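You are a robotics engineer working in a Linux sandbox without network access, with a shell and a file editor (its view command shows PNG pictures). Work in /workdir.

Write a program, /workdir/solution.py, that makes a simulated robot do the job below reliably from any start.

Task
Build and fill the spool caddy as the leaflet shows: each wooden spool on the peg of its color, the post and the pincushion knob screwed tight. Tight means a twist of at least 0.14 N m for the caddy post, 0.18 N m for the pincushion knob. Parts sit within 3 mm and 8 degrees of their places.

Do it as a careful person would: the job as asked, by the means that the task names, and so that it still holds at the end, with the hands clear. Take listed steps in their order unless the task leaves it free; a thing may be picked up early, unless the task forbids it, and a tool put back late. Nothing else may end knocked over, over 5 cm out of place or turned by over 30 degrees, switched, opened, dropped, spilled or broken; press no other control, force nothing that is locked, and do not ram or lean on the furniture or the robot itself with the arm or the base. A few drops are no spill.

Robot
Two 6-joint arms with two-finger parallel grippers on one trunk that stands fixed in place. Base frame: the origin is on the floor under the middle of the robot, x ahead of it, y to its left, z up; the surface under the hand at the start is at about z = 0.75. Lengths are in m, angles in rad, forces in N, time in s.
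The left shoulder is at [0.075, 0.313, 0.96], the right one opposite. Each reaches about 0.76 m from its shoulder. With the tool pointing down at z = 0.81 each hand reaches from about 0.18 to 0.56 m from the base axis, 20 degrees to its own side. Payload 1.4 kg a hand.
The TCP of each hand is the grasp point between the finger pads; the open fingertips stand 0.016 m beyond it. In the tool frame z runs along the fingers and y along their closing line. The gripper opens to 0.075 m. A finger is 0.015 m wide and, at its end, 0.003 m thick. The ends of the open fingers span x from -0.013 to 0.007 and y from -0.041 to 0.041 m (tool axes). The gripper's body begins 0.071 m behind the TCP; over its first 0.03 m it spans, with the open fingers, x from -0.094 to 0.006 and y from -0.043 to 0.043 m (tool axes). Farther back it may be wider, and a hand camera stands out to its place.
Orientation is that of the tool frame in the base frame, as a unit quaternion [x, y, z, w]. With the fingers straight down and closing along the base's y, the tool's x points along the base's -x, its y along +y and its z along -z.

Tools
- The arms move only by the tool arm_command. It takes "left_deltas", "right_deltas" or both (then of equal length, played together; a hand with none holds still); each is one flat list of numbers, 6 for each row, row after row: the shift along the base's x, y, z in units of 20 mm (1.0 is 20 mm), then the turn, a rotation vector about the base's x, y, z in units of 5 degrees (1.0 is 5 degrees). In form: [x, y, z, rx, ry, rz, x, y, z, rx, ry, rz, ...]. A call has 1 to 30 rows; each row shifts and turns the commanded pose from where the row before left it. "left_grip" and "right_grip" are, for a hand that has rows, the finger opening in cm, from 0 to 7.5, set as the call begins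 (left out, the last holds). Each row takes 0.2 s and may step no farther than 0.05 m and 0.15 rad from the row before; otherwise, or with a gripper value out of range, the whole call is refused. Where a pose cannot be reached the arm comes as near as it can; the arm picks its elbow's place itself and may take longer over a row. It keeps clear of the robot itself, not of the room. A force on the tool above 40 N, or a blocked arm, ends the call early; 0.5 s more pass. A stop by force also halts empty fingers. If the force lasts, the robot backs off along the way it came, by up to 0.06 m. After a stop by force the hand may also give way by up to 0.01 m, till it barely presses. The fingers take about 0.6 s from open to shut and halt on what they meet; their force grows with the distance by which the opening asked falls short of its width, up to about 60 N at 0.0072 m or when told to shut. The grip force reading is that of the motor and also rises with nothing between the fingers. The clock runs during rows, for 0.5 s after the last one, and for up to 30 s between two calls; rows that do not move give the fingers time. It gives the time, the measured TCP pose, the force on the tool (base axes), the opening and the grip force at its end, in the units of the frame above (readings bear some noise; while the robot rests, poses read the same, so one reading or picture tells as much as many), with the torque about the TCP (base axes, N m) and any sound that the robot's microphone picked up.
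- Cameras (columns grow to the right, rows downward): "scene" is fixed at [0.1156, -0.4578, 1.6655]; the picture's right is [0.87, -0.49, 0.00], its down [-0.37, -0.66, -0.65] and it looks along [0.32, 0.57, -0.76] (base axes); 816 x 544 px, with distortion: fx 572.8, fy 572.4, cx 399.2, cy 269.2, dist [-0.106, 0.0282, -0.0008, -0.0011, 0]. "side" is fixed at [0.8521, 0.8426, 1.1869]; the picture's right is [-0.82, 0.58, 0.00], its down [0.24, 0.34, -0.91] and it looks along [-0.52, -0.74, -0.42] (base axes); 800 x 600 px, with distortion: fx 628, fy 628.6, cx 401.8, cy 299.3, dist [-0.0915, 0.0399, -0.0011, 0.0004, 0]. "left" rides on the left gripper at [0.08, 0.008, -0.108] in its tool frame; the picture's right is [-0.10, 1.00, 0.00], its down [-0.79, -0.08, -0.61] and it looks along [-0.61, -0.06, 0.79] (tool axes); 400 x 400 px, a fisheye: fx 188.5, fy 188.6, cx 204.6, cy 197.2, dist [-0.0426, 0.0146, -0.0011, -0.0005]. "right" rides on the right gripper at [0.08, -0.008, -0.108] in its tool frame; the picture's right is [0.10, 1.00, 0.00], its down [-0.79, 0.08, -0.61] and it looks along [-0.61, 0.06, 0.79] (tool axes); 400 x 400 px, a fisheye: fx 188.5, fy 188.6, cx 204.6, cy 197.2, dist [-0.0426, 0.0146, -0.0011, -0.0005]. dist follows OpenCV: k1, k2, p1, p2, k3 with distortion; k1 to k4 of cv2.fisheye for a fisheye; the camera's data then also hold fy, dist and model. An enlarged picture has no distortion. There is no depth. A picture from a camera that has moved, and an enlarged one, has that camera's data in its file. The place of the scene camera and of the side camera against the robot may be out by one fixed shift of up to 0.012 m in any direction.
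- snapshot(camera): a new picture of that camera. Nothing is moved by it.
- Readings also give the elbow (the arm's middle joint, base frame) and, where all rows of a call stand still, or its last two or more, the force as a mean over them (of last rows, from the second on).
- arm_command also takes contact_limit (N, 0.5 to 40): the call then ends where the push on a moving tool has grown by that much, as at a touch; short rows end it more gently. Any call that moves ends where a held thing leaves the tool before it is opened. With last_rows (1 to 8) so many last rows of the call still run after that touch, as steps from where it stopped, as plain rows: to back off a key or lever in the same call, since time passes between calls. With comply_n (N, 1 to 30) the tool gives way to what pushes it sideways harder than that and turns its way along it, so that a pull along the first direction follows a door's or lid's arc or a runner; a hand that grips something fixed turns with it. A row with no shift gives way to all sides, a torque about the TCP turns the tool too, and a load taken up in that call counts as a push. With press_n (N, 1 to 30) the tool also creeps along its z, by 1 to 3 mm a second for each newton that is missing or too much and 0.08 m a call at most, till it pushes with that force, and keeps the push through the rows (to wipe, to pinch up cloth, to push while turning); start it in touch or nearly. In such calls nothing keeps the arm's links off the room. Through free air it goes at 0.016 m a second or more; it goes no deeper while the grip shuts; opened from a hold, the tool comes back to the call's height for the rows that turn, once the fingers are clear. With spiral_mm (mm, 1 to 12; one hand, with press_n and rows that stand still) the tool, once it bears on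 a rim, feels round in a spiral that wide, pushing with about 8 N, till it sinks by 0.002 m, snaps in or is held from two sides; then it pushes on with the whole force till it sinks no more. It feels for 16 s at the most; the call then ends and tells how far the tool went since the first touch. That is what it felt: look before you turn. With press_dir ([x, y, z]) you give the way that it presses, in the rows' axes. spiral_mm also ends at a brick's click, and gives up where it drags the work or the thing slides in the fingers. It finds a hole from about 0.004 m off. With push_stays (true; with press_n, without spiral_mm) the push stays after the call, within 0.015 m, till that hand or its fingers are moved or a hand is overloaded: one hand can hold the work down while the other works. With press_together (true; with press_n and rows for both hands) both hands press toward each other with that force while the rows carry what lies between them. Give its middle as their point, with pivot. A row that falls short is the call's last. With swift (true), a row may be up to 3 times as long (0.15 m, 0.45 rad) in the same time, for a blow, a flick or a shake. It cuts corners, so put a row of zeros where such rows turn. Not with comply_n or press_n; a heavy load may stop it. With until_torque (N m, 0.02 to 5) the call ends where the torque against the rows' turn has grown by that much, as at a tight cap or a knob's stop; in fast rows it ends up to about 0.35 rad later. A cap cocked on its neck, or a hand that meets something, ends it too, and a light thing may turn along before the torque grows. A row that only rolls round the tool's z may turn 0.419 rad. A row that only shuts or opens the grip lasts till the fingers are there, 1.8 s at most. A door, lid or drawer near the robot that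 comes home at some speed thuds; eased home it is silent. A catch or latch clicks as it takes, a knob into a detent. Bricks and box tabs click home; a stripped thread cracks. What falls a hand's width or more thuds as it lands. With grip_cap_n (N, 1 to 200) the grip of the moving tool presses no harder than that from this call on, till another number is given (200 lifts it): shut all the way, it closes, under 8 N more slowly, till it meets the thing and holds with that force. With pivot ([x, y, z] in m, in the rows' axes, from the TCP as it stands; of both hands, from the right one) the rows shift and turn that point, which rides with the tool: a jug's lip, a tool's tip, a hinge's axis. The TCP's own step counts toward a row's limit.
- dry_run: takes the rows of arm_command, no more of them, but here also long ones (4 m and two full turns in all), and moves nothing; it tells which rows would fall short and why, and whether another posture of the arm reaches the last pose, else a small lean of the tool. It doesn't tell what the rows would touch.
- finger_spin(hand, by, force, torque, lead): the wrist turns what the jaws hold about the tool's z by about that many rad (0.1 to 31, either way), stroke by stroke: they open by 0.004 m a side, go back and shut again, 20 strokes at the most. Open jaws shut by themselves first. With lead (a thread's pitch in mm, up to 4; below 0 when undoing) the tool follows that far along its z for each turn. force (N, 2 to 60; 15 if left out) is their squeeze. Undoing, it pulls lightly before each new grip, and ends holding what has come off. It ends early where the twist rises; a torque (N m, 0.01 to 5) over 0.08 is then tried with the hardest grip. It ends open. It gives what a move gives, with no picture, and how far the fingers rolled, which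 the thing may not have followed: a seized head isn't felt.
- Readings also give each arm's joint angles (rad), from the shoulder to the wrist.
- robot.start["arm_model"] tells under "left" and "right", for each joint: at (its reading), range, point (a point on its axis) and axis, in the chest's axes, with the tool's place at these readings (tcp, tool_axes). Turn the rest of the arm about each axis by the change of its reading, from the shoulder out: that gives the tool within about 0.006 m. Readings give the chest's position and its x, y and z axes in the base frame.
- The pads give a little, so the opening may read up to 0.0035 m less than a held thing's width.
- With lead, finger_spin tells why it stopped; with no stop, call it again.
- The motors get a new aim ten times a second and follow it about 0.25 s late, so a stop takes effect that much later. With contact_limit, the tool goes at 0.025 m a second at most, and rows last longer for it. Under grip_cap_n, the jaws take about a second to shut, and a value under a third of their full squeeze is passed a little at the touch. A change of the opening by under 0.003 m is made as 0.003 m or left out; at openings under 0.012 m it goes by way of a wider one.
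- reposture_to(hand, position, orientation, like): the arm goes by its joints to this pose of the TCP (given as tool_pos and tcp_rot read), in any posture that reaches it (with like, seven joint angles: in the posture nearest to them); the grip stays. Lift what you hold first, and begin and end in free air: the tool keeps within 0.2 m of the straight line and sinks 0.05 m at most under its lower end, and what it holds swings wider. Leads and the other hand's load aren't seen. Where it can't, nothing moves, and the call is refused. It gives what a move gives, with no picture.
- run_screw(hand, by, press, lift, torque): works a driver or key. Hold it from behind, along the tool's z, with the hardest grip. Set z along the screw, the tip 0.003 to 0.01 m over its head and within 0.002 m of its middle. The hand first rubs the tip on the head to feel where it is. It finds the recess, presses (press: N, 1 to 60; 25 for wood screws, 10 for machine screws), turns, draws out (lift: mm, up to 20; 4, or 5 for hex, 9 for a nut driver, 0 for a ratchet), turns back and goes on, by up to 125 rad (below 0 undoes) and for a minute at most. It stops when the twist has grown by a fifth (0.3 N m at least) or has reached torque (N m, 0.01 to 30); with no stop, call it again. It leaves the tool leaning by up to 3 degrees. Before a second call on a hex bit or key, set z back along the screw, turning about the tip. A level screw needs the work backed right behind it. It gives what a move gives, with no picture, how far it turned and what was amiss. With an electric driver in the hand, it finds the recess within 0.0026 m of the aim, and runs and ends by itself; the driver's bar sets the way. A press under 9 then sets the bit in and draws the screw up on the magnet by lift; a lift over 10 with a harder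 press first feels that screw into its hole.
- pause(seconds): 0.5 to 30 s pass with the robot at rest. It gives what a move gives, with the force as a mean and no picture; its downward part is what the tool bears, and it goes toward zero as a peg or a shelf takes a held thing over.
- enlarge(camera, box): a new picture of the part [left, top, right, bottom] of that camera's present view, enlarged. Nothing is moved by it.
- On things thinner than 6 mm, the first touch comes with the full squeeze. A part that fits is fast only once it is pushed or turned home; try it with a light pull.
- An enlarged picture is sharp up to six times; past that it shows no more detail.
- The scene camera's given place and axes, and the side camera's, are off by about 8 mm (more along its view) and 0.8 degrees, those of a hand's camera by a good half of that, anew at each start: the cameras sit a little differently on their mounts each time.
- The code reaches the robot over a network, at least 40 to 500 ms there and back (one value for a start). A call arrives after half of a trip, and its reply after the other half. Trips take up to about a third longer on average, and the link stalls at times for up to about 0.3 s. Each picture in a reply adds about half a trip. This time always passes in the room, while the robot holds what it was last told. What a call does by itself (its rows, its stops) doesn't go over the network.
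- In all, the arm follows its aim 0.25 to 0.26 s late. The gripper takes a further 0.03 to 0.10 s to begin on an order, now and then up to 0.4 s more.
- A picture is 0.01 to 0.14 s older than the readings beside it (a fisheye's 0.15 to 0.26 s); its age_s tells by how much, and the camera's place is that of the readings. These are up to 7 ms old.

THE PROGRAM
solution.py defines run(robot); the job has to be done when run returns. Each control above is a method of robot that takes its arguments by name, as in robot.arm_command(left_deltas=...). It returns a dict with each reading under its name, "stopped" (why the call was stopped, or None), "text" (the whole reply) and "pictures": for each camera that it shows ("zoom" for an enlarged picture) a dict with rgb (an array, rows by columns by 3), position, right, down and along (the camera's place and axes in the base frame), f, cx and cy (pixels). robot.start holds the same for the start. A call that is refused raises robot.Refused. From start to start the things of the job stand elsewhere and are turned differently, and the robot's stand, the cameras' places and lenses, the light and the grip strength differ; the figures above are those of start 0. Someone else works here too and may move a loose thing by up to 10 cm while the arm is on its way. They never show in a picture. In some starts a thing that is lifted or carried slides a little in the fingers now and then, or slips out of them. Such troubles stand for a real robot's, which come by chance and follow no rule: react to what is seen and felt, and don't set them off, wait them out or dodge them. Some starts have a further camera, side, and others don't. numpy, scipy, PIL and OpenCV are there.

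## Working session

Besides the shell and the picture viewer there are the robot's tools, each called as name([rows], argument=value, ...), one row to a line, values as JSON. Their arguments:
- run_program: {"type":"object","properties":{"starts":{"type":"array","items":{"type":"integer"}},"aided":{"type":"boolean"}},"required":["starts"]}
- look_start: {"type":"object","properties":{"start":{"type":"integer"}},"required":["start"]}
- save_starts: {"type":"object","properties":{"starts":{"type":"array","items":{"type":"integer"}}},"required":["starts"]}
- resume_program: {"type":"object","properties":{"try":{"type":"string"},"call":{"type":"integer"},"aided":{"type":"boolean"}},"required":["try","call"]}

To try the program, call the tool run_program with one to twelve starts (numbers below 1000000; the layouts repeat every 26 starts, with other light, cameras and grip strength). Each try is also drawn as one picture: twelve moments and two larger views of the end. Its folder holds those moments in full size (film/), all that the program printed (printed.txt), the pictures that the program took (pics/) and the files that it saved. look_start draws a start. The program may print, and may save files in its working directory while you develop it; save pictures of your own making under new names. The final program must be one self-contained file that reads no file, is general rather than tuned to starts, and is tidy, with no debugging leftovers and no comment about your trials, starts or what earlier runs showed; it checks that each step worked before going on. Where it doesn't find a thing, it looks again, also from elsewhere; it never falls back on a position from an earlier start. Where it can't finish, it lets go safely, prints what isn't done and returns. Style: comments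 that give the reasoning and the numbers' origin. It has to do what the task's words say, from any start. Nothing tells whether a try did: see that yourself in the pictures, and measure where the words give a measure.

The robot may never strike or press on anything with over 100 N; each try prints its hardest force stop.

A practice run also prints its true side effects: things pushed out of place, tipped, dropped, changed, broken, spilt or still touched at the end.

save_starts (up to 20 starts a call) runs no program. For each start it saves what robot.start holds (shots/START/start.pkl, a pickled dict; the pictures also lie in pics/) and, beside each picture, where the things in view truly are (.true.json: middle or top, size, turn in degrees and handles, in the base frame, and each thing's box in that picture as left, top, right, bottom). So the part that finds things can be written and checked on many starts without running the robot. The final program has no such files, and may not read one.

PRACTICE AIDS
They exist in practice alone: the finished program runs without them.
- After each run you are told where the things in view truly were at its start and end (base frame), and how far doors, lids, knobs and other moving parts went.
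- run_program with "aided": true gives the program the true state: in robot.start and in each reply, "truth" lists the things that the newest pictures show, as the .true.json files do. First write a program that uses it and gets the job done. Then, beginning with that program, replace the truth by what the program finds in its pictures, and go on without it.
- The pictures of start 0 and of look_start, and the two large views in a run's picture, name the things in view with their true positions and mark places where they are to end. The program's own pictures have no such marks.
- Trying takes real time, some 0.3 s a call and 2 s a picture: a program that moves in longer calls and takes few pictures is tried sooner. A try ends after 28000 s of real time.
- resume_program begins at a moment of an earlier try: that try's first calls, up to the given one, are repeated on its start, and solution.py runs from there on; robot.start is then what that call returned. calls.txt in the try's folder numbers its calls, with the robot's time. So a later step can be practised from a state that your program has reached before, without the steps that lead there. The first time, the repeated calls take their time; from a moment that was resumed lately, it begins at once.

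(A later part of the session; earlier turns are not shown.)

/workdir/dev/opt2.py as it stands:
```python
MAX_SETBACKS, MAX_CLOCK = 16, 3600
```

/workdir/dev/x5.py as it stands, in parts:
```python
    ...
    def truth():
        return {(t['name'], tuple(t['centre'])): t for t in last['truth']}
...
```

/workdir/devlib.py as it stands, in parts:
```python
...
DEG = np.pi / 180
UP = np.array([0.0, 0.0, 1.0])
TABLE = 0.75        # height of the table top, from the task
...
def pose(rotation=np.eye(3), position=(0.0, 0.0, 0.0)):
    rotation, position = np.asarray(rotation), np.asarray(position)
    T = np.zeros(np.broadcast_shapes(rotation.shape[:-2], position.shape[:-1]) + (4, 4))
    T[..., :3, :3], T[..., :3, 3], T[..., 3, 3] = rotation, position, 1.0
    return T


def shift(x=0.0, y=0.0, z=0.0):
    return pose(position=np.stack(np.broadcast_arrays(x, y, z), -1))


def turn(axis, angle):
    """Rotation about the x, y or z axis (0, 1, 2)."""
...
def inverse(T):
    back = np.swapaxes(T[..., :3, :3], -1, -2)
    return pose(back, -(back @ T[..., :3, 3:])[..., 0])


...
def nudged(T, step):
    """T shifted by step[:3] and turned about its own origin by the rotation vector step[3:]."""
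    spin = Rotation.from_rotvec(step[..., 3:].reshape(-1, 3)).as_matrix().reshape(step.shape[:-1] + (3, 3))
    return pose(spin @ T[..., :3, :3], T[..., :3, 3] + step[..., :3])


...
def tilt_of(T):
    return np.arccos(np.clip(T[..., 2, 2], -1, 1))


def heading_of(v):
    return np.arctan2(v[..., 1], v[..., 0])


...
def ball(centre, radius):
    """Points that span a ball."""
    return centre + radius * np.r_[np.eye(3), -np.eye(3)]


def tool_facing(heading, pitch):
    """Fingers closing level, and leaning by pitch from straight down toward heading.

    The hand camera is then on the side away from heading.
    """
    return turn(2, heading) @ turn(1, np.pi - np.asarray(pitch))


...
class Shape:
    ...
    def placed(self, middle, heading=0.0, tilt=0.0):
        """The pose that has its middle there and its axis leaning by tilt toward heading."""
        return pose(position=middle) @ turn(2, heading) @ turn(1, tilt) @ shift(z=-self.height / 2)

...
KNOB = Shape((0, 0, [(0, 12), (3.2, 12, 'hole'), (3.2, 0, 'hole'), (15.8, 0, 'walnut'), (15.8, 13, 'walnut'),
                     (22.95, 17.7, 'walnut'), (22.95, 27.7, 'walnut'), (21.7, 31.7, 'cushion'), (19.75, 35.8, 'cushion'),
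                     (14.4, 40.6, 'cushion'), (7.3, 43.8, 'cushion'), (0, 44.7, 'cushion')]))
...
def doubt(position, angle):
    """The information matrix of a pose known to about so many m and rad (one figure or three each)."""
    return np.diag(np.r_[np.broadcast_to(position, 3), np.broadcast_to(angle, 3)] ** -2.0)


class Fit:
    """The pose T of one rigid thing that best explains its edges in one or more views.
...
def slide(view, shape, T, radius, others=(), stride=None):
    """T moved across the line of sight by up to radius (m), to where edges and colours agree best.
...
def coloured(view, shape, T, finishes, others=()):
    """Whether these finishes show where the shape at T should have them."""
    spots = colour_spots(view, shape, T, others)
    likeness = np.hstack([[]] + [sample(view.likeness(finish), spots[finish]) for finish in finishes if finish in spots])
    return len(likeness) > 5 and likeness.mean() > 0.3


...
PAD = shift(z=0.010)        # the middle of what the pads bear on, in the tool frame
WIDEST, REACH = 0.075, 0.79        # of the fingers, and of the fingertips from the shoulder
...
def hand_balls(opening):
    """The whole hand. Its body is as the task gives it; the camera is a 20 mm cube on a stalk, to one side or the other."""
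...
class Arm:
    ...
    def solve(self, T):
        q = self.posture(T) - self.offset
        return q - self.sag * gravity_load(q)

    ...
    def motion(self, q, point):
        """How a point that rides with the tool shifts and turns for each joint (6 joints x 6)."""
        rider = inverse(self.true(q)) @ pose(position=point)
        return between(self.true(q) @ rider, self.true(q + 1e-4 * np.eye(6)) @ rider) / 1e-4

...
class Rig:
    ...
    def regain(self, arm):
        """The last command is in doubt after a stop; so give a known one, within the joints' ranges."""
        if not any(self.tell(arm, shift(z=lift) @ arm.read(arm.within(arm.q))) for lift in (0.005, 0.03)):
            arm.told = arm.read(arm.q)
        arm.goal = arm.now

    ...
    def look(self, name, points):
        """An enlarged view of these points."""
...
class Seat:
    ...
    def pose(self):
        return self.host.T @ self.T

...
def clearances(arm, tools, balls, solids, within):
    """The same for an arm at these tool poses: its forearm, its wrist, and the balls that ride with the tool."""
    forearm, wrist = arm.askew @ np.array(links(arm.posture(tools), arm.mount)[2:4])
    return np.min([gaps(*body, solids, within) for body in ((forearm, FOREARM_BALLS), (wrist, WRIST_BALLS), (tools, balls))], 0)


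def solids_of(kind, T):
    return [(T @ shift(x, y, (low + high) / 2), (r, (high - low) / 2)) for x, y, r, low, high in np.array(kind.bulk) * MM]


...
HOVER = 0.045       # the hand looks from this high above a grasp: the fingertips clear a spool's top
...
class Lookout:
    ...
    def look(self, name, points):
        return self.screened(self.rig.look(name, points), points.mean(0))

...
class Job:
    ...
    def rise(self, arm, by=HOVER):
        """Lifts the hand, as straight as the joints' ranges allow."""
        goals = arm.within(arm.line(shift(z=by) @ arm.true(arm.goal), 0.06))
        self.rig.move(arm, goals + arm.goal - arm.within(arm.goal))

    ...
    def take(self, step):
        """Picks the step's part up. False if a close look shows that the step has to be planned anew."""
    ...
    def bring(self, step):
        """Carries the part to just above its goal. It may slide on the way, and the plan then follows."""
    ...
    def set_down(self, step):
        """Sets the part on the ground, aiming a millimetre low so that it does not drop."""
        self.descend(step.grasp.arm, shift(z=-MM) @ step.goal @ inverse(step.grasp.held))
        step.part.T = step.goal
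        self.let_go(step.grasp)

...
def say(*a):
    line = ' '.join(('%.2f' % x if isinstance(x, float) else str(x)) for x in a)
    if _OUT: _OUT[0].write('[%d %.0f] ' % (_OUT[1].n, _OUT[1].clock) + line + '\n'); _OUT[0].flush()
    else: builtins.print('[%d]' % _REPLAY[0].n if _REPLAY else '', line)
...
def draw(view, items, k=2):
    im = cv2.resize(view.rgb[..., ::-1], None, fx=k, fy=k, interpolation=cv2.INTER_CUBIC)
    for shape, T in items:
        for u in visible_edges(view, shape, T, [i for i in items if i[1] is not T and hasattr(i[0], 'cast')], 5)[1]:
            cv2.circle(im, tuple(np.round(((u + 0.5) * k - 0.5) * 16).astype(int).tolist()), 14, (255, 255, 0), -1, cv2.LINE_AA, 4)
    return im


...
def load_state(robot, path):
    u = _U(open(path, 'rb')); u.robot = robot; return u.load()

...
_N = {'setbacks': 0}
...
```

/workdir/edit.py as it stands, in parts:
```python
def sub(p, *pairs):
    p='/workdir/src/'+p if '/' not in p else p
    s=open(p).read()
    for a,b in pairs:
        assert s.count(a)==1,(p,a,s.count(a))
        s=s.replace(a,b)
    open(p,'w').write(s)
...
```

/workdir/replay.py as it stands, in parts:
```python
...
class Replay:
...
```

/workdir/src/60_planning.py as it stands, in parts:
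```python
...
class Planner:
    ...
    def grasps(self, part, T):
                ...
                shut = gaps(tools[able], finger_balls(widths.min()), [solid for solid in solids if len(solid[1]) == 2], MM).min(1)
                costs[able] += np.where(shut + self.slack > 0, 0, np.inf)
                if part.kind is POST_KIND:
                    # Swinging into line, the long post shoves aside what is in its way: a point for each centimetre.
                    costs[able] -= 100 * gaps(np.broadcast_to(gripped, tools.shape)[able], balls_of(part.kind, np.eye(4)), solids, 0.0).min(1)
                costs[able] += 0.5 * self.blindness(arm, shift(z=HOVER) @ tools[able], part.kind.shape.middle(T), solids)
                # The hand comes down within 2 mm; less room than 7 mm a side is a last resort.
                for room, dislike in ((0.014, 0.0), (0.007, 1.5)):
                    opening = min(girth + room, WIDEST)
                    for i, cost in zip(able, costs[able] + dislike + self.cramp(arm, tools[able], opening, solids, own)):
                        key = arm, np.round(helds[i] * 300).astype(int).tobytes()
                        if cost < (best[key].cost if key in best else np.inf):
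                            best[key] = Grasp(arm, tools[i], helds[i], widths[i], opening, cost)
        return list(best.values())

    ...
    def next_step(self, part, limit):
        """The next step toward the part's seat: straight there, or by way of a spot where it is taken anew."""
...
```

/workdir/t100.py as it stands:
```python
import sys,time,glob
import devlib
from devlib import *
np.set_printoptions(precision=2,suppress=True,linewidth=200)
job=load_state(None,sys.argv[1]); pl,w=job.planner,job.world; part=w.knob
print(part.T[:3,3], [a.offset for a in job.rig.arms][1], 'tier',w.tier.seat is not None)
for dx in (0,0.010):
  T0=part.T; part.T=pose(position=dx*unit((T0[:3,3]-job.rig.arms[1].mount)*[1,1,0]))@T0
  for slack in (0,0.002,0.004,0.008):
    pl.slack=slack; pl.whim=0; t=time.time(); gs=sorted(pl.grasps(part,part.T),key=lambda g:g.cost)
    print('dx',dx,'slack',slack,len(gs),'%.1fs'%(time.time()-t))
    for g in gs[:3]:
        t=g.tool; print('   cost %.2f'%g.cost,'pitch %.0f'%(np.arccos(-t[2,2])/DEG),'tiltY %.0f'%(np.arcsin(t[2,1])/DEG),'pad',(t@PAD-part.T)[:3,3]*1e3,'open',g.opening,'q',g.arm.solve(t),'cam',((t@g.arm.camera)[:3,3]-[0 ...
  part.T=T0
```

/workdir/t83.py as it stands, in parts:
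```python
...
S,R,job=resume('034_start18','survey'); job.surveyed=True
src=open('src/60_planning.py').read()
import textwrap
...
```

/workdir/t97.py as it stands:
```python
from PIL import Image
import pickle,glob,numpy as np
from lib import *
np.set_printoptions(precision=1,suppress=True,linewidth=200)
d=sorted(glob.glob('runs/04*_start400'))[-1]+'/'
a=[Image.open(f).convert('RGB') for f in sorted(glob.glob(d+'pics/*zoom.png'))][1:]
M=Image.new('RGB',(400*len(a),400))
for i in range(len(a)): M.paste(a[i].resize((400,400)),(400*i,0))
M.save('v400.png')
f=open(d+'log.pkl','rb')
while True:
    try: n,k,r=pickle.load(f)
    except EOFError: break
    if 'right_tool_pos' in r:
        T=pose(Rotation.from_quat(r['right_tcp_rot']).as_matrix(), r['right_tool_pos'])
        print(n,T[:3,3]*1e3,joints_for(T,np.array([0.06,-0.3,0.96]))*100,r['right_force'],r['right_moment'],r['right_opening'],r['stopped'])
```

```bash
cd /workdir && cat > t101.py <<'E'
import sys,time,glob,builtins
from devlib import *
print=builtins.print
np.set_printoptions(precision=2,suppress=True,linewidth=220)
job=load_state(None,sys.argv[1]); pl,w=job.planner,job.world; part=w.knob; arm=job.rig.arms[1]
solids=pl.solids(arm,part); own=solids_of(part.kind,part.T)
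h0=heading_of(part.T[:3,3]-arm.mount); print(h0/DEG,len(solids))
for roll in (0,-25,25,-35,35,-45,45):
  for pitch in (58,60,62,64,66):
    for head in (10,20):
      t=(shift(*part.T[:3,3])@turn(2,head*DEG)@shift(z=0.028,x=0.0015)@tool_facing(0,pitch*DEG)@inverse(PAD)@turn(2,roll*DEG))[None]
      q=arm.solve(t)[0]
      if q[2]<-1.0: continue
      rises=np.array([0,.012,.026,HOVER]); poses=(shift(z=rises)[:,None]@t).reshape(-1,4,4)
      g=clearances(arm,poses,hand_balls(0.06),[*own,*solids],0.02).min(0)
      o=np.argsort(g)[:4]
      print(roll,pitch,head,'q',q,[(int(i-len(own)),round(g[i]*1e3,1)) for i in o])
for i,(T,h) in enumerate(solids[:36]): print(i,T[:3,3],h,end=' | ')
E
python3 t101.py runs/033_start10/state_8.pkl | sed 's/np.float64//g'
```

```text
11.189683940218547 67
0 60 10 q [ 0.2   1.44 -0.99  0.16 -0.05 -0.04] [(7, (-2.9)), (11, (-1.6)), (0, (6.1)), (-2, (7.0))]
0 62 10 q [ 0.2   1.4  -0.88  0.05 -0.05 -0.05] [(7, (-8.1)), (11, (-1.8)), (0, (0.9)), (-2, (7.0))]
0 62 20 q [ 0.16  1.42 -0.92  0.08  0.14 -0.15] [(7, (-8.1)), (11, (-3.7)), (0, (0.9)), (-2, (7.0))]
0 64 10 q [ 0.2   1.37 -0.79 -0.04 -0.05 -0.05] [(7, (-13.3)), (0, (-4.3)), (11, (-1.8)), (-2, (7.0))]
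0 64 20 q [ 0.16  1.39 -0.83 -0.01  0.15 -0.14] [(7, (-13.3)), (0, (-4.3)), (11, (-3.7)), (-2, (7.0))]
0 66 10 q [ 0.2   1.36 -0.73 -0.12 -0.05 -0.05] [(7, (-12.9)), (0, (-9.5)), (11, (-1.5)), (-2, (7.0))]
0 66 20 q [ 0.15  1.37 -0.76 -0.1   0.15 -0.14] [(7, (-12.9)), (0, (-9.5)), (11, (-3.2)), (-2, (7.0))]
-25 60 10 q [ 0.23  1.43 -0.96  0.14 -0.07 -0.47] [(33, (-0.5)), (11, (-0.4)), (7, (0.0)), (-2, (1.8))]
-25 60 20 q [ 0.19  1.41 -0.92  0.12  0.11 -0.57] [(7, (0.0)), (-2, (1.8)), (33, (6.1)), (-1, (6.8))]
-25 62 10 q [ 0.23  1.4  -0.86  0.04 -0.07 -0.47] [(7, (-5.2)), (11, (-2.3)), (33, (-0.3)), (-2, (1.7))]
-25 62 20 q [ 0.19  1.38 -0.83  0.03  0.12 -0.57] [(7, (-5.2)), (-2, (1.7)), (0, (3.8)), (-1, (6.7))]
-25 64 10 q [ 0.23  1.37 -0.78 -0.05 -0.08 -0.47] [(7, (-10.3)), (11, (-3.7)), (0, (-1.3)), (33, (0.0))]
-25 64 20 q [ 0.19  1.36 -0.75 -0.06  0.12 -0.56] [(7, (-10.3)), (0, (-1.3)), (-2, (1.7)), (-1, (6.7))]
-25 66 10 q [ 0.23  1.36 -0.72 -0.13 -0.08 -0.47] [(7, (-13.6)), (0, (-6.5)), (11, (-3.3)), (33, (0.3))]
-25 66 20 q [ 0.19  1.35 -0.7  -0.14  0.12 -0.56] [(7, (-13.6)), (0, (-6.5)), (-2, (1.7)), (-1, (6.7))]
25 60 10 q [ 0.16  1.42 -0.94  0.13 -0.02  0.38] [(12, (-4.8)), (7, (0.0)), (-2, (1.8)), (-1, (6.8))]
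25 62 10 q [ 0.16  1.39 -0.84  0.03 -0.02  0.38] [(12, (-5.2)), (7, (-5.2)), (-2, (1.7)), (0, (3.8))]
25 62 20 q [ 0.13  1.45 -0.96  0.1   0.17  0.27] [(7, (-5.2)), (12, (-0.4)), (-2, (1.7)), (0, (3.8))]
25 64 10 q [ 0.16  1.37 -0.77 -0.06 -0.02  0.38] [(7, (-10.3)), (12, (-5.7)), (0, (-1.3)), (-2, (1.7))]
25 64 20 q [ 0.12  1.41 -0.87  0.    0.18  0.28] [(7, (-10.3)), (12, (-1.7)), (0, (-1.3)), (-2, (1.7))]
25 66 10 q [ 0.16  1.35 -0.71 -0.14 -0.02  0.38] [(7, (-13.6)), (0, (-6.5)), (12, (-6.1)), (-2, (1.7))]
25 66 20 q [ 0.12  1.39 -0.8  -0.08  0.18  0.29] [(7, (-13.6)), (0, (-6.5)), (12, (-2.0)), (-2, (1.7))]
-35 58 20 q [ 0.2   1.43 -0.97  0.19  0.1  -0.75] [(-2, (-1.3)), (-1, (3.9)), (33, (4.2)), (-3, (5.7))]
-35 60 10 q [ 0.24  1.42 -0.93  0.12 -0.08 -0.63] [(33, (-3.4)), (-2, (-1.4)), (-1, (3.8)), (7, (5.2))]
-35 60 20 q [ 0.2   1.39 -0.87  0.09  0.1  -0.74] [(-2, (-1.4)), (-1, (3.8)), (33, (4.8)), (-3, (5.6))]
-35 62 10 q [ 0.24  1.39 -0.84  0.02 -0.08 -0.64] [(33, (-3.2)), (-2, (-1.6)), (7, (0.1)), (-1, (3.7))]
-35 62 20 q [ 0.2   1.37 -0.79 -0.    0.11 -0.74] [(-2, (-1.6)), (7, (1.3)), (-1, (3.7)), (33, (5.4))]
-35 64 10 q [ 0.24  1.37 -0.77 -0.07 -0.09 -0.64] [(7, (-5.0)), (33, (-3.0)), (-2, (-1.7)), (-1, (3.6))]
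-35 64 20 q [ 0.2   1.35 -0.72 -0.09  0.11 -0.73] [(7, (-2.9)), (-2, (-1.7)), (-1, (3.6)), (0, (4.0))]
-35 66 10 q [ 0.24  1.36 -0.71 -0.15 -0.09 -0.64] [(7, (-10.0)), (33, (-2.8)), (-2, (-1.8)), (0, (-1.0))]
-35 66 20 q [ 0.2   1.34 -0.67 -0.17  0.11 -0.73] [(7, (-4.3)), (-2, (-1.8)), (0, (-1.0)), (-1, (3.6))]
35 60 10 q [ 0.15  1.41 -0.9   0.1  -0.01  0.54] [(-2, (-1.4)), (12, (3.1)), (-1, (3.8)), (7, (5.2))]
35 62 10 q [ 0.15  1.38 -0.82  0.01 -0.01  0.55] [(-2, (-1.6)), (7, (0.1)), (12, (1.8)), (-1, (3.7))]
35 62 20 q [ 0.11  1.45 -0.96  0.1   0.18  0.44] [(-2, (-1.6)), (12, (-0.3)), (7, (0.1)), (-1, (3.7))]
35 64 10 q [ 0.15  1.37 -0.75 -0.08 -0.01  0.55] [(7, (-5.0)), (-2, (-1.7)), (12, (-1.4)), (-1, (3.6))]
35 64 20 q [ 0.11  1.42 -0.87 -0.    0.19  0.45] [(7, (-5.0)), (12, (-4.2)), (-2, (-1.7)), (-1, (3.6))]
35 66 10 q [ 0.15  1.35 -0.69 -0.16 -0.01  0.55] [(7, (-10.0)), (12, (-2.4)), (-2, (-1.8)), (0, (-1.0))]
35 66 20 q [ 0.11  1.4  -0.8  -0.09  0.19  0.46] [(7, (-10.0)), (12, (-4.7)), (-2, (-1.8)), (0, (-1.0))]
-45 58 20 q [ 0.21  1.41 -0.9   0.15  0.09 -0.91] [(-2, (-3.8)), (-3, (2.3)), (-1, (2.5)), (0, (3.0))]
-45 60 10 q [ 0.25  1.42 -0.89  0.09 -0.09 -0.8 ] [(33, (-4.2)), (-2, (-4.0)), (-3, (2.0)), (-1, (2.5))]
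-45 60 20 q [ 0.21  1.38 -0.81  0.05  0.09 -0.91] [(-2, (-4.0)), (-3, (2.0)), (-1, (2.5)), (0, (2.7))]
-45 62 10 q [ 0.25  1.39 -0.81 -0.   -0.09 -0.81] [(-2, (-4.3)), (33, (-4.1)), (-3, (1.7)), (0, (2.5))]
-45 62 20 q [ 0.21  1.36 -0.74 -0.03  0.1  -0.91] [(-2, (-4.3)), (-3, (1.7)), (0, (2.5)), (-1, (2.6))]
-45 64 10 q [ 0.25  1.37 -0.75 -0.09 -0.09 -0.81] [(-2, (-4.5)), (33, (-3.9)), (-3, (1.5)), (0, (2.2))]
-45 64 20 q [ 0.21  1.34 -0.69 -0.11  0.1  -0.9 ] [(-2, (-4.5)), (-3, (1.5)), (0, (2.2)), (-1, (2.4))]
-45 66 10 q [ 0.25  1.36 -0.69 -0.16 -0.1  -0.81] [(-2, (-4.7)), (33, (-3.8)), (7, (-2.3)), (-3, (1.3))]
-45 66 20 q [ 0.21  1.34 -0.64 -0.19  0.1  -0.9 ] [(-2, (-4.7)), (-3, (1.3)), (0, (2.0)), (-1, (2.2))]
45 58 10 q [ 0.14  1.44 -0.97  0.18 -0.    0.71] [(-2, (-3.8)), (-3, (2.3)), (-1, (2.5)), (0, (3.0))]
45 60 10 q [ 0.14  1.4  -0.86  0.07  0.    0.71] [(-2, (-4.0)), (-3, (2.0)), (-1, (2.5)), (0, (2.7))]
45 62 10 q [ 0.14  1.38 -0.79 -0.02  0.    0.71] [(-2, (-4.3)), (-3, (1.7)), (0, (2.5)), (-1, (2.6))]
45 62 20 q [ 0.1   1.45 -0.95  0.08  0.19  0.61] [(-2, (-4.3)), (12, (0.5)), (-3, (1.7)), (0, (2.5))]
45 64 10 q [ 0.14  1.36 -0.72 -0.1   0.    0.72] [(-2, (-4.5)), (-3, (1.5)), (0, (2.2)), (-1, (2.4))]
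45 64 20 q [ 0.1   1.43 -0.86 -0.01  0.2   0.62] [(-2, (-4.5)), (12, (-4.4)), (-3, (1.5)), (0, (2.2))]
45 66 10 q [ 0.14  1.35 -0.67 -0.18  0.    0.72] [(-2, (-4.7)), (7, (-2.3)), (-3, (1.3)), (0, (2.0))]
45 66 20 q [ 0.1   1.41 -0.8  -0.1   0.2   0.63] [(12, (-6.7)), (-2, (-4.7)), (7, (-2.3)), (-3, (1.3))]
0 [0.   0.   0.25] (2.0, 2.0, 0.5) | 1 [0.   0.   0.75] (0.15, 0.5, 0.24) | 2 [0.  1.2 0. ] (2.0, 0.5, 2.0) | 3 [ 0.  -1.2  0. ] (2.0, 0.5, 2.0) | 4 [ 0.06 -0.3   0.75] (0.15, 0.105) | 5 [0.06 0.3  0.75] (0.15, 0.105) | 6 [0.54 0.32 0.75] (0.095, 0.095, 0.008) | 7 [ 0.55 -0.14  0.75] (0.105, 0.105, 0.008) | 8 [ 0.48 -0.2   0.76] (0.003, 0.006) | 9 [ 0.53 -0.2   0.76] (0.003, 0.006) | 10 [ 0.58 -0.2   0.76] (0.003, 0.006) | 11 [ 0.61 -0.21  0.76] (0.003, 0.006) | 12 [ 0.61 -0.16  0.76] (0.003, 0.006) | 13 [ 0.61 -0.11  0.76] (0.003, 0.006) | 14 [ 0.62 -0.08  0.76] (0.003, 0.006) | 15 [ 0.57 -0.08  0.76] (0.003, 0.006) | 16 [ 0.52 -0.08  0.76] (0.003, 0.006) | 17 [ 0.49 -0.07  0.76] (0.003, 0.006) | 18 [ 0.49 -0.12  0.76] (0.003, 0.006) | 19 [ 0.49 -0.17  0.76] (0.003, 0.006) | 20 [1.02 0.57 0.75] (0.105, 0.105, 0.008) | 21 [1.07 0.49 0.76] (0.003, 0.006) | 22 [1.07 0.54 0.76] (0.003, 0.006) | 23 [1.08 0.59 0.76] (0.003, 0.006) | 24 [1.1  0.61 0.76] (0.003, 0.006) | 25 [1.05 0.62 0.76] (0.003, 0.006) | 26 [1.   0.63 0.76] (0.003, 0.006) | 27 [0.97 0.65 0.76] (0.003, 0.006) | 28 [0.97 0.6  0.76] (0.003, 0.006) | 29 [0.96 0.55 0.76] (0.003, 0.006) | 30 [0.94 0.52 0.76] (0.003, 0.006) | 31 [0.99 0.51 0.76] (0.003, 0.006) | 32 [1.04 0.5  0.76] (0.003, 0.006) | 33 [0.76 0.11 0.88] [0.15 0.21 0.01] | 34 [0.84 0.11 0.83] (0.15, 0.16, 0.1) | 35 [0.55 0.11 0.76] ((0.088), (0.0095)) | 
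```

```bash
cd /workdir && PYTHONPATH=. python3 - <<'E'
from edit import *
sub('60_planning.py',("opening = min(girth + room, WIDEST)","opening = min(girth / np.cos(roll) + room, WIDEST)"))
E
python3 build.py dev/log.py dev/trace.py dev/opt2.py; cp solution.py devlib.py; python3 t100.py runs/033_start10/state_8.pkl | grep -v PRINT
cat > dev/x23.py <<'E'
@logged
def run(robot):
    start = dict(robot.start); start['pictures'] = {}
    for c in ('left', 'right'): start['pictures'].update(robot.snapshot(camera=c)['pictures'])
    robot.start = start
    job = _N['job'] = Job(robot); rig = job.rig; arm = rig.arms[1]
    world = load_state(robot, '/workdir/runs/033_start10/state_8.pkl').world
    job.world = job.planner.world = job.lookout.world = world
    rig.cameras = ['right']; rig.arms[0].home = rig.arms[0].goal
    arm.camera = nudged(arm.camera_read, np.array([0.1, 2., 5.9, 4.2, -8.9, -5.7]) * 1e-3)
    arm.askew = nudged(pose(position=arm.mount) @ turn(1, -0.02), np.zeros(6)) @ pose(position=-arm.mount)
    arm.offset[3] = -0.07
    arm.goal = arm.now; rig.regain(arm)
    view = rig.look('right', ball((arm.tool @ PAD)[:3, 3] - 0.015 * UP, 0.05))
    G, _ = slide(view, KNOB, KNOB.placed((arm.tool @ PAD)[:3, 3] - 0.012 * UP, 0, 0), 0.025)
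    f = Fit([(view, KNOB)], G, doubt(0.02, 0.15), reaches=(20, 14, 10, 6, 4, 2.5, 2))
    held = inverse(arm.tool) @ f.T
    for _ in range(3):
        T = arm.tool @ held
        arm.offset[3:] += np.linalg.solve(arm.motion(arm.now, view.eye)[3:, 3:].T, np.cross(T[:3, 2], UP))
    T = arm.tool @ held; part = world.knob
    part.T = shift(0.7585, -0.1615, TABLE)
    arm.askew = pose(position=(part.T - T)[:3, 3] - ERR * UP) @ arm.askew
    say('offset', arm.offset, 'shift', (part.T - T)[:3, 3] * 1000, tilt_of(T) / DEG)
    job.rise(arm)
    job.planner.slack = 0.002
    try:
        for steps in range(3):
            step = job.planner.next_step(part, 4 + steps)
            t = step.grasp.tool; say('tiltY', np.arcsin(t[2, 1]) / DEG, (t @ PAD - part.T)[:3, 3] * 1000)
            if job.take(step):
                say(robot.truth['pincushion knob'])
                if step.seat: break
                job.bring(step); job.set_down(step); break
    finally:
        rig.look('right', ball((arm.tool @ PAD)[:3, 3] - 0.015 * UP, 0.08))
        say(robot.truth['pincushion knob'])
ERR = 0.005
E
python3 build.py dev/log.py dev/trace.py dev/opt2.py dev/x23.py
```

```text
2499 lines
[ 0.76 -0.16  0.75] [ 0.   -0.   -0.03 -0.07  0.02  0.06] tier True
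dx 0 slack 0 2 0.4s
   cost 7.81 pitch 58 tiltY 0 pad [-5.29 -1.08 32.28] open 0.06 q [ 0.2   1.4  -0.96  0.2  -0.04 -0.04] cam [ 607.78 -193.32   29.15]
   cost 8.30 pitch 60 tiltY 0 pad [-5.29 -1.08 36.28] open 0.06 q [ 0.2   1.35 -0.85  0.1  -0.05 -0.04] cam [ 607.98 -193.28   28.02]
dx 0 slack 0.002 20 0.6s
   cost 2.54 pitch 62 tiltY -30 pad [ 1.3   0.75 24.  ] open 0.07015563108302698 q [ 0.16  1.39 -0.83  0.04  0.3  -0.85] cam [ 663.56 -273.87   25.85]
   cost 2.58 pitch 64 tiltY -31 pad [ 1.3   0.75 24.  ] open 0.07015563108302698 q [ 0.15  1.38 -0.76 -0.05  0.3  -0.83] cam [ 663.57 -273.86   21.02]
   cost 2.84 pitch 60 tiltY -30 pad [ 1.3   0.75 24.  ] open 0.07015563108302698 q [ 0.16  1.42 -0.91  0.13  0.29 -0.85] cam [ 663.69 -273.8    30.68]
dx 0 slack 0.004 23 0.6s
   cost 2.54 pitch 62 tiltY -30 pad [ 1.3   0.75 24.  ] open 0.07015563108302698 q [ 0.16  1.39 -0.83  0.04  0.3  -0.85] cam [ 663.56 -273.87   25.85]
   cost 2.58 pitch 64 tiltY -31 pad [ 1.3   0.75 24.  ] open 0.07015563108302698 q [ 0.15  1.38 -0.76 -0.05  0.3  -0.83] cam [ 663.57 -273.86   21.02]
   cost 2.84 pitch 60 tiltY -30 pad [ 1.3   0.75 24.  ] open 0.07015563108302698 q [ 0.16  1.42 -0.91  0.13  0.29 -0.85] cam [ 663.69 -273.8    30.68]
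dx 0 slack 0.008 37 0.6s
   cost 2.54 pitch 62 tiltY -30 pad [ 1.3   0.75 24.  ] open 0.07015563108302698 q [ 0.16  1.39 -0.83  0.04  0.3  -0.85] cam [ 663.56 -273.87   25.85]
   cost 2.58 pitch 64 tiltY -31 pad [ 1.3   0.75 24.  ] open 0.07015563108302698 q [ 0.15  1.38 -0.76 -0.05  0.3  -0.83] cam [ 663.57 -273.86   21.02]
   cost 2.84 pitch 60 tiltY -30 pad [ 1.3   0.75 24.  ] open 0.07015563108302698 q [ 0.16  1.42 -0.91  0.13  0.29 -0.85] cam [ 663.69 -273.8    30.68]
dx 0.01 slack 0 0 0.2s
dx 0.01 slack 0.002 6 0.4s
   cost 3.20 pitch 64 tiltY -31 pad [ 1.3   0.75 24.  ] open 0.07015563108302698 q [ 0.16  1.46 -0.93  0.04  0.3  -0.83] cam [ 673.38 -271.92   21.02]
   cost 3.63 pitch 66 tiltY -32 pad [ 1.3   0.75 28.  ] open 0.07015563108302698 q [ 0.15  1.42 -0.85 -0.04  0.31 -0.82] cam [ 673.55 -271.83   20.19]
   cost 3.72 pitch 64 tiltY -31 pad [ 1.3   0.75 28.  ] open 0.07015563108302698 q [ 0.16  1.45 -0.92  0.05  0.3  -0.83] cam [ 673.38 -271.92   25.02]
dx 0.01 slack 0.004 7 0.4s
   cost 3.20 pitch 64 tiltY -31 pad [ 1.3   0.75 24.  ] open 0.07015563108302698 q [ 0.16  1.46 -0.93  0.04  0.3  -0.83] cam [ 673.38 -271.92   21.02]
   cost 3.63 pitch 66 tiltY -32 pad [ 1.3   0.75 28.  ] open 0.07015563108302698 q [ 0.15  1.42 -0.85 -0.04  0.31 -0.82] cam [ 673.55 -271.83   20.19]
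   cost 3.72 pitch 64 tiltY -31 pad [ 1.3   0.75 28.  ] open 0.07015563108302698 q [ 0.16  1.45 -0.92  0.05  0.3  -0.83] cam [ 673.38 -271.92   25.02]
dx 0.01 slack 0.008 14 0.4s
   cost 3.20 pitch 64 tiltY -31 pad [ 1.3   0.75 24.  ] open 0.07015563108302698 q [ 0.16  1.46 -0.93  0.04  0.3  -0.83] cam [ 673.38 -271.92   21.02]
   cost 3.20 pitch 66 tiltY -32 pad [ 1.3   0.75 24.  ] open 0.07015563108302698 q [ 0.15  1.44 -0.85 -0.05  0.31 -0.82] cam [ 673.55 -271.83   16.19]
   cost 3.63 pitch 66 tiltY -32 pad [ 1.3   0.75 28.  ] open 0.07015563108302698 q [ 0.15  1.42 -0.85 -0.04  0.31 -0.82] cam [ 673.55 -271.83   20.19]
2499 lines
```

resume_program(try="039_start400", call=593, aided=true)

```text
start 400: the program ran to its end; ended at 1020 s after 14 calls; force stops 0; side effects: sc knob is still touched; picture: runs/044_start400/film.png
truly, at the start (base frame, m): caddy base middle [0.544, 0.101, 0.775], turned -98.0 degrees; green wooden spool middle [0.515, 0.408, 0.779], turned -172.0 degrees; white wooden spool middle [0.47, 0.315, 0.779], turned 180.0 degrees; red wooden spool middle [0.317, 0.155, 0.77], turned -33.0 degrees; purple wooden spool middle [0.446, 0.373, 0.779], turned -63.0 degrees; yellow wooden spool middle [0.53, 0.315, 0.779], turned 180.0 degrees; blue wooden spool middle [0.572, 0.45, 0.77], turned 71.0 degrees; orange wooden spool middle [0.298, 0.418, 0.77], turned 97.0 degrees; upper caddy tier middle [0.498, -0.105, 0.769], turned -90.0 degrees; pink-wound steel bobbin middle [0.465, -0.205, 0.765], turned 180.0 degrees; pink-wound steel bobbin middle [0.515, -0.205, 0.765], turned 180.0 degrees; pink-wound steel bobbin middle [0.323, 0.015, 0.756], turned 67.0 degrees; brass thimble middle [0.63, -0.332,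 0.761], turned 3.0 degrees; caddy post middle [0.303, 0.216, 0.764], turned -43.0 degrees; pincushion knob middle [0.745, -0.172, 0.772], turned 64.0 degrees; spool board middle [0.53, 0.315, 0.754], turned -90.0 degrees
truly, at the end (base frame, m): caddy base middle [0.534, 0.102, 0.775], turned 137.0 degrees; green wooden spool middle [0.473, 0.078, 0.79], turned 148.0 degrees; white wooden spool middle [0.6, 0.096, 0.79], turned 157.0 degrees; red wooden spool middle [0.579, 0.15, 0.79], turned 26.0 degrees; purple wooden spool middle [0.571, 0.046, 0.79], turned -45.0 degrees; yellow wooden spool middle [0.477, 0.135, 0.79], turned 158.0 degrees; blue wooden spool middle [0.514, 0.038, 0.79], turned 28.0 degrees; orange wooden spool middle [0.525, 0.167, 0.79], turned 93.0 degrees; upper caddy tier middle [0.534, 0.102, 0.861], turned -43.0 degrees; pink-wound steel bobbin middle [0.465, -0.205, 0.765], turned 180.0 degrees; pink-wound steel bobbin middle [0.515, -0.205, 0.765], turned 180.0 degrees; pink-wound steel bobbin middle [0.323, 0.015, 0.756], turned 67.0 degrees; brass thimble middle [0.63, -0.332, 0.761], turned 3.0 degrees; caddy post middle [0.534, 0.102, 0.825], turned 72.0 degrees; pincushion knob middle [0.746, -0.176, 0.814], turned 63.0 degrees; bobbin board middle [0.54, -0.145, 0.758], turned -90.0 degrees
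y", line 2528, in run
    try: main(r)
         ~~~~^^^
  File "solution.py", line 2706, in run
    if job.take(step):
       ~~~~~~~~^^^^^^
  File "solution.py", line 2173, in take
    grasp.held = self.lookout.in_hand(arm, part, grasp.held)
                 ~~~~~~~~~~~~~~~~~~~~^^^^^^^^^^^^^^^^^^^^^^^
  File "solution.py", line 2575, in new
    t = time.process_time(); r = old(*a, **k); _N['cpu'] = time.process_time() - t; f(r, *a, **k); check_clock(); return r
                                 ~~~^^^^^^^^^
  File "solution.py", line 2053, in in_hand
    raise Trouble(f'the {part.kind.name} is not to be seen in the hand')
<run_path>.Trouble: the pincushion knob is not to be seen in the hand
```

```bash
cd /workdir; d=$(ls -d runs/04*_start400 | tail -1); echo $d; cut -c1-260 $d/say.txt | head -24; python3 t97.py | tail -12
```

```text
runs/044_start400
[5 981] offset [ 0.    0.    0.   -0.09  0.03  0.06] shift [-18.12   3.15  -0.74] 0.00
[6 984] plan knob [ 758 -162  772] t0 right cost 3.45 stage [ 0.44 -0.  ] t0 pitch 59 open 70 q [ 0.15  1.44 -0.9   0.03  0.31 -0.84] cpu 16.91
[6 984] tiltY -31.03 [ 1.3   0.75 24.  ]
[10 1011]   hover [-4.01  1.95  0.  ] [ 754 -160  772] t0 ok sunk 5.0
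[11 1014]   down err [1.78 0.23 1.83] F [1.3 0.5 2.6]
[15 1018] {'name': 'pincushion knob', 'centre': [0.746, -0.176, 0.814], 'size': [0.046, 0.046, 0.045], 'yaw': 63.0, 'tilt': 4, 'foot_top_z': [0.79, 0.838]}
[15 1018] Traceback (most recent call last):
  File "solution.py", line 2528, in run
    try: main(r)
         ~~~~^^^
  File "solution.py", line 2706, in run
    if job.take(step):
       ~~~~~~~~^^^^^^
  File "solution.py", line 2173, in take
    grasp.held = self.lookout.in_hand(arm, part, grasp.held)
                 ~~~~~~~~~~~~~~~~~~~~^^^^^^^^^^^^^^^^^^^^^^^
  File "solution.py", line 2575, in new
    t = time.process_time(); r = old(*a, **k); _N['cpu'] = time.process_time() - t; f(r, *a, **k); check_clock(); return r
                                 ~~~^^^^^^^^^
  File "solution.py", line 2053, in in_hand
    raise Trouble(f'the {part.kind.name} is not to be seen in the hand')
<run_path>.Trouble: the pincushion knob is not to be seen in the hand

[15 1018] PRINT y", line 2528, in run
start [ 756.7 -171.   777.8] [ 19.5 141.3 -92.2   4.9  -4.1  -4.2] [0.3, 1.7, 5.0] [-0.15, 0.93, -0.21] 0.0595 None
reposture_to [ 757.7 -169.7  778. ] [ 19.7 142.1 -93.8   5.3  -4.   -4.1] [9.6, 1.7, 0.0] [-0.03, 0.42, 0.01] 0.0595 None
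arm_command [ 761.9 -165.1  840.4] [ 20.1 131.6 -94.9  13.8  -3.9  -3.6] [6.1, 1.8, -2.4] [-0.07, -0.13, -0.04] 0.0595 None
reposture_to [ 762.3 -164.4  843.1] [ 20.2 131.4 -95.4  14.2  -3.7  -3.7] [6.3, 0.4, -2.4] [-0.08, -0.08, -0.03] 0.0595 None
arm_command [ 744.9 -175.8  833.9] [ 16.1 117.2 -61.7  -1.8  26.3 -79.8] [-12.9, -2.8, 2.5] [0.06, -0.08, -0.03] 0.0706 None
arm_command [ 763.3 -177.2  813. ] [ 14.6 134.2 -88.8  10.5  30.8 -84.6] [-1.1, 0.7, 3.8] [-0.02, 0.14, -0.08] 0.0706 None
arm_command [ 759.4 -176.   764.3] [ 14.9 142.6 -86.6   0.3  30.6 -84.4] [1.3, 0.5, 2.6] [-0.04, 0.12, -0.11] 0.0706 None
arm_command [ 759.7 -176.1  764.4] [ 15.  142.5 -85.9  -0.7  30.3 -84.9] [1.3, 1.1, 3.7] [0.0, 0.11, -0.08] 0.0428 None
arm_command [ 756.8 -177.   806.8] [ 14.8 131.4 -81.4   7.2  30.8 -84.8] [13.7, 1.8, -3.4] [0.01, -0.13, -0.01] 0.0428 None
```

View /workdir/v400.png

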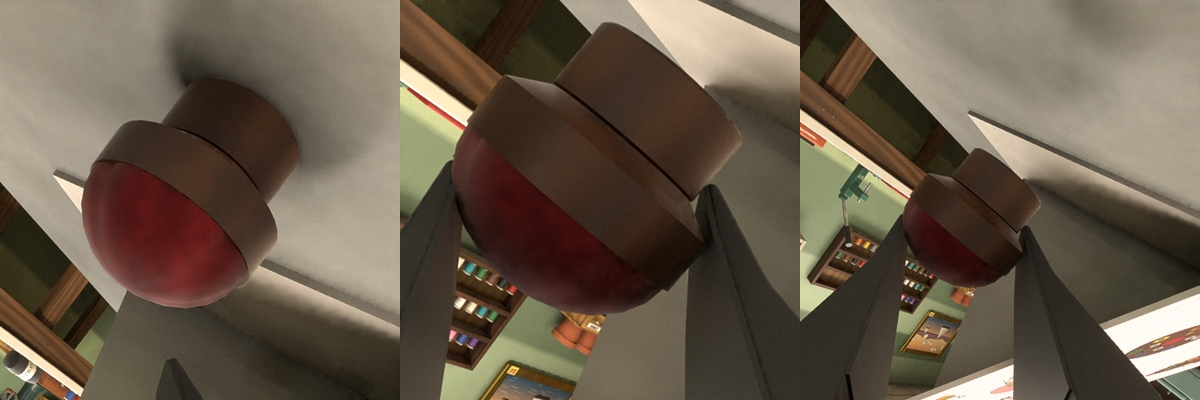

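```bash
cd /workdir && ls *.py | tr '\n' ' ' | head -c 600; echo; cat replay.py 2>/dev/null | head -40; grep -n "^def coloured" -B22 -A22 src/35_finding.py; grep -n "def cover" -A16 src/30_vision.py
```

```text
build.py cmds.py colours.py devlib.py dump.py e1.py e2.py e3.py e4.py e5.py e6.py e7.py e8.py e9.py edit.py ev.py fake.py fingcal.py lab.py lab2.py lay.py leaf.py leaf2.py lib.py lib_old.py mont.py partcal.py partcal2.py pics.py pics2.py pics3.py pk.py pk2.py replay.py rp.py shapecal.py shapefit.py show.py solution.py stiff.py t1.py t10.py t100.py t101.py t11.py t12.py t13.py t14.py t15.py t16.py t17.py t18.py t19.py t2.py t20.py t21.py t22.py t23.py t24.py t25.py t26.py t27.py t28.py t29.py t3.py t30.py t31.py t32.py t33.py t34.py t35.py t36.py t37.py t38.py t39.py t4.py t40.py t41.py t42.py 
import pickle, cv2, numpy as np
def load(path):
    out=[]
    with open(path+'/log.pkl','rb') as f:
        while True:
            try: out.append(pickle.load(f))
            except Exception: break
    return out
def unpack(r):
    r=dict(r); r['pictures']={c:{**p,'rgb':cv2.imdecode(p['rgb'],1)} for c,p in r.get('pictures',{}).items()}; return r
class Ended(BaseException): pass
class Replay:
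    offline=True
    class Refused(Exception): pass
    def __init__(s,path,until=None):
        s.log=load(path); s.start=unpack(s.log[0][2]); s.n=1; s.until=until or len(s.log); s.truth={t['name'] + (str(t['centre']) if 'bobbin' in t['name'] else ''):t for t in s.start.get('truth',[])}; s.clock=0
    def __getattr__(s,name):
        if name.startswith('__'): raise AttributeError(name)
        def f(**k):
            if s.n>=s.until: raise Ended('end of log at %d'%s.n)
            n,kk,r=s.log[s.n]
            if n!=name: raise Ended('call %d: log has %s, program calls %s'%(s.n,n,name))
            s.n+=1
            if 'refused' in r: raise s.Refused(r['refused'])
            for t in r.get('truth',[]): s.truth[t['name'] + (str(t['centre']) if 'bobbin' in t['name'] else '')]=t
            s.clock=r.get('clock',s.clock)
            return unpack(r)
        return f
125-    label, outside = (np.sort([np.roll(pale, (round(r * np.cos(a)), round(r * np.sin(a))), (0, 1)) for a in around], 0)
126-                      for r in (8.5 * MM / cell, 16.5 * MM / cell))
127-    rings = (label[1] - np.maximum(pale, outside[5])) * cv2.erode(np.float32(shown), np.ones((15, 15)))
128-    return [(1 + clearness, place - 0.02 * UP) for clearness, place in peaks(places, rings, 0.1, 0.03, 2)]
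129-
130-
131-def sightings(view, kind, centre, radius):
132-    """Where within radius of centre a part of this kind may be: patches of its colour, as (clearness, place)."""
133-    likeness, found, surround = view.likeness(kind.colour), [], 0.7
134-    if kind.colour == 'white':
135-        # The table is of the same tint, but darker.
136-        pale = view.rgb.min(2)
137-        around = cv2.medianBlur(pale, 2 * min(int(0.04 * view.scale(centre)), 60) + 1)
138-        likeness = likeness * np.float32(np.clip((pale / (around + 1.0) - 1.08) / 0.12, 0, 1))
139-        found, surround = white_labels(view, centre, radius), 1.0
140-    cell = 1.5 * MM
141-    places, likeness, _ = level_map(view, likeness, centre, int(radius / cell), cell, centre[2] + 0.018)
142-    size = 0.6 * kind.shape.radius / cell
143-    patches = cv2.GaussianBlur(likeness, (0, 0), size) - surround * cv2.GaussianBlur(likeness, (0, 0), 2.5 * size)
144-    return found + peaks(places, patches, 0.05, 2 * kind.shape.span, 3)
145-
146-
147:def coloured(view, shape, T, finishes, others=()):
148-    """Whether these finishes show where the shape at T should have them."""
149-    spots = colour_spots(view, shape, T, others)
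150-    likeness = np.hstack([[]] + [sample(view.likeness(finish), spots[finish]) for finish in finishes if finish in spots])
151-    return len(likeness) > 5 and likeness.mean() > 0.3
152-
153-
154-def rimmed(view, shape, T, others):
155-    """Whether the white spool's rims are yellower than its thread. Paper and table have its tint, but no such rims."""
156-    spots = colour_spots(view, shape, T, others)
157-    yellowness = [np.median(sample(view.tint, spots[finish])[:, 1]) for finish in ('beech', 'white') if finish in spots]
158-    return len(yellowness) == 2 and yellowness[0] > yellowness[1] + 0.06
159-
160-
161-def refit(view, kind, T, radius, others=(), shade=0.0):
162-    """The fit of a part that is known to within radius, or None. shade is the share of its edges that may be too dark."""
163-    T, _ = slide(view, kind.shape, T, radius, others)
164-    fit = Fit([(view, kind.shape)], T, doubt(0.006, 0.1), others)
165-    # Seen side on, all rims of a spool's end fall on one line, and any straight edge would pass for them.
166-    edged = fit.seen > 15 and fit.support > (1 - shade) * kind.support and (shade or fit.weakest > 0.5 * kind.support)
167-    if edged and coloured(view, kind.shape, fit.T, [kind.colour], others):
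168-        return fit if shade or kind.colour != 'white' or rimmed(view, kind.shape, fit.T, others) else None
169-    return None
68:    def cover(self, points, margin=2):
69-        """Marks the convex hull of these points as out of sight."""
70-        hull = cv2.convexHull(np.clip(self.project(points), -5000, 5000).astype(np.int32))
71-        cv2.fillConvexPoly(self.covered, hull, 1.0)
72-        cv2.polylines(self.covered, [hull], True, 1.0, 2 * margin + 1)
73-
74-
75-def sample(image, pixels):
76-    """Bilinear samples of a picture at any array of (column, row)."""
77-    flat = pixels.reshape(-1, 2).astype(np.float32)
78-    rows = np.zeros((len(flat) // 1024 + 1, 1024, 2), np.float32)     # remap takes no long rows
79-    rows.reshape(-1, 2)[:len(flat)] = flat
80-    values = cv2.remap(image, rows, None, cv2.INTER_LINEAR, borderMode=cv2.BORDER_REPLICATE)
81-    return values.reshape((-1,) + image.shape[2:])[:len(flat)].reshape(pixels.shape[:-1] + image.shape[2:])
82-
83-
84-def in_front(eye, points, others):
```

```bash
cd /workdir && cp solution.py devlib.py && cat > t102.py <<'E'
import devlib, replay, builtins
from devlib import *
old=devlib.refit_held
def spy(view,kind,T,tool,others=()):
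    r=old(view,kind,T,tool,others)
    G,_=slide(view,kind.shape,T,0.005,others); f=Fit([(view,kind.shape)],G,doubt(0.006,0.1),others)
    builtins.print('covered',view.covered.mean(),'seen',f.seen,'sup',f.support,'col',coloured(view,kind.shape,f.T,[kind.colour],others),(f.T-T)[:3,3]*1e3)
    im=draw(view,[(kind.shape,T)]); im[cv2.resize(view.covered,im.shape[1::-1])>0.5]//=2
    cv2.imwrite('v400.png',im); return r
devlib.refit_held=spy
try: devlib.run(replay.Replay('runs/044_start400'))
except BaseException as e: builtins.print(repr(e))
E
python3 t102.py 2>&1 | tail -5; sed -n 25,67p src/30_vision.py
```

```text
[10]   hover [-4.01  1.95  0.  ] [ 754 -160  772] t0 ok sunk 5.0
[11]   down err [1.78 0.23 1.83] F [1.3 0.5 2.6]
covered 0.2246 seen 194.0 sup 0.5491159884931193 col False [ 0.85 -0.73 -3.04]
[15] {'name': 'pincushion knob', 'centre': [0.746, -0.176, 0.814], 'size': [0.046, 0.046, 0.045], 'yaw': 63.0, 'tilt': 4, 'foot_top_z': [0.79, 0.838]}
Trouble('the pincushion knob is not to be seen in the hand')
        self.covered = np.zeros(self.rgb.shape[:2], np.float32)     # 1 where something is in the way
        self.maps = {}

    @cached_property
    def tint(self):
        return -np.diff(np.log(self.smooth + 12), axis=2)       # the 12 keeps grain in the dark from counting

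    def likeness(self, finish):
        """For each pixel, from 0 to 1, how well its colour fits this finish."""
        if finish not in self.maps:
            pale, full, scatter = (np.float32(value) for value in TINTS[finish])
            along = np.clip((self.tint - pale) @ (full - pale) / ((full - pale) @ (full - pale)), 0, 1)
            self.maps[finish] = np.exp(-0.5 * (length(self.tint - pale - along[..., None] * (full - pale)) / scatter) ** 2)
        return self.maps[finish]

    def blurred(self, sigma):
        if sigma not in self.maps:
            self.maps[sigma] = cv2.GaussianBlur(self.smooth, (0, 0), sigma)
        return self.maps[sigma]

    @property
    def eye(self):
        return self.T[:3, 3]

    def project(self, points):
        local = (points - self.eye) @ self.T[:3, :3]
        return self.f * local[..., :2] / np.maximum(local[..., 2:], 0.01) + self.centre

    def scale(self, point):
        """Pixels to the metre at this point."""
        return self.f / max((point - self.eye) @ self.T[:3, 2], 0.01)

    def rays(self, pixels):
        return np.concatenate([(pixels - self.centre) / self.f, np.ones_like(pixels[..., :1])], -1) @ self.T[:3, :3].T

    def on_level(self, pixels, z):
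        rays = self.rays(pixels)
        return self.eye + rays * (z - self.eye[2]) / np.minimum(rays[..., 2:], -1e-3)

    def shows(self, pixels):
        inside = ((pixels > 3) & (pixels < self.size - 4)).all(-1)
        return inside & (sample(self.covered, pixels) < 0.5)
```

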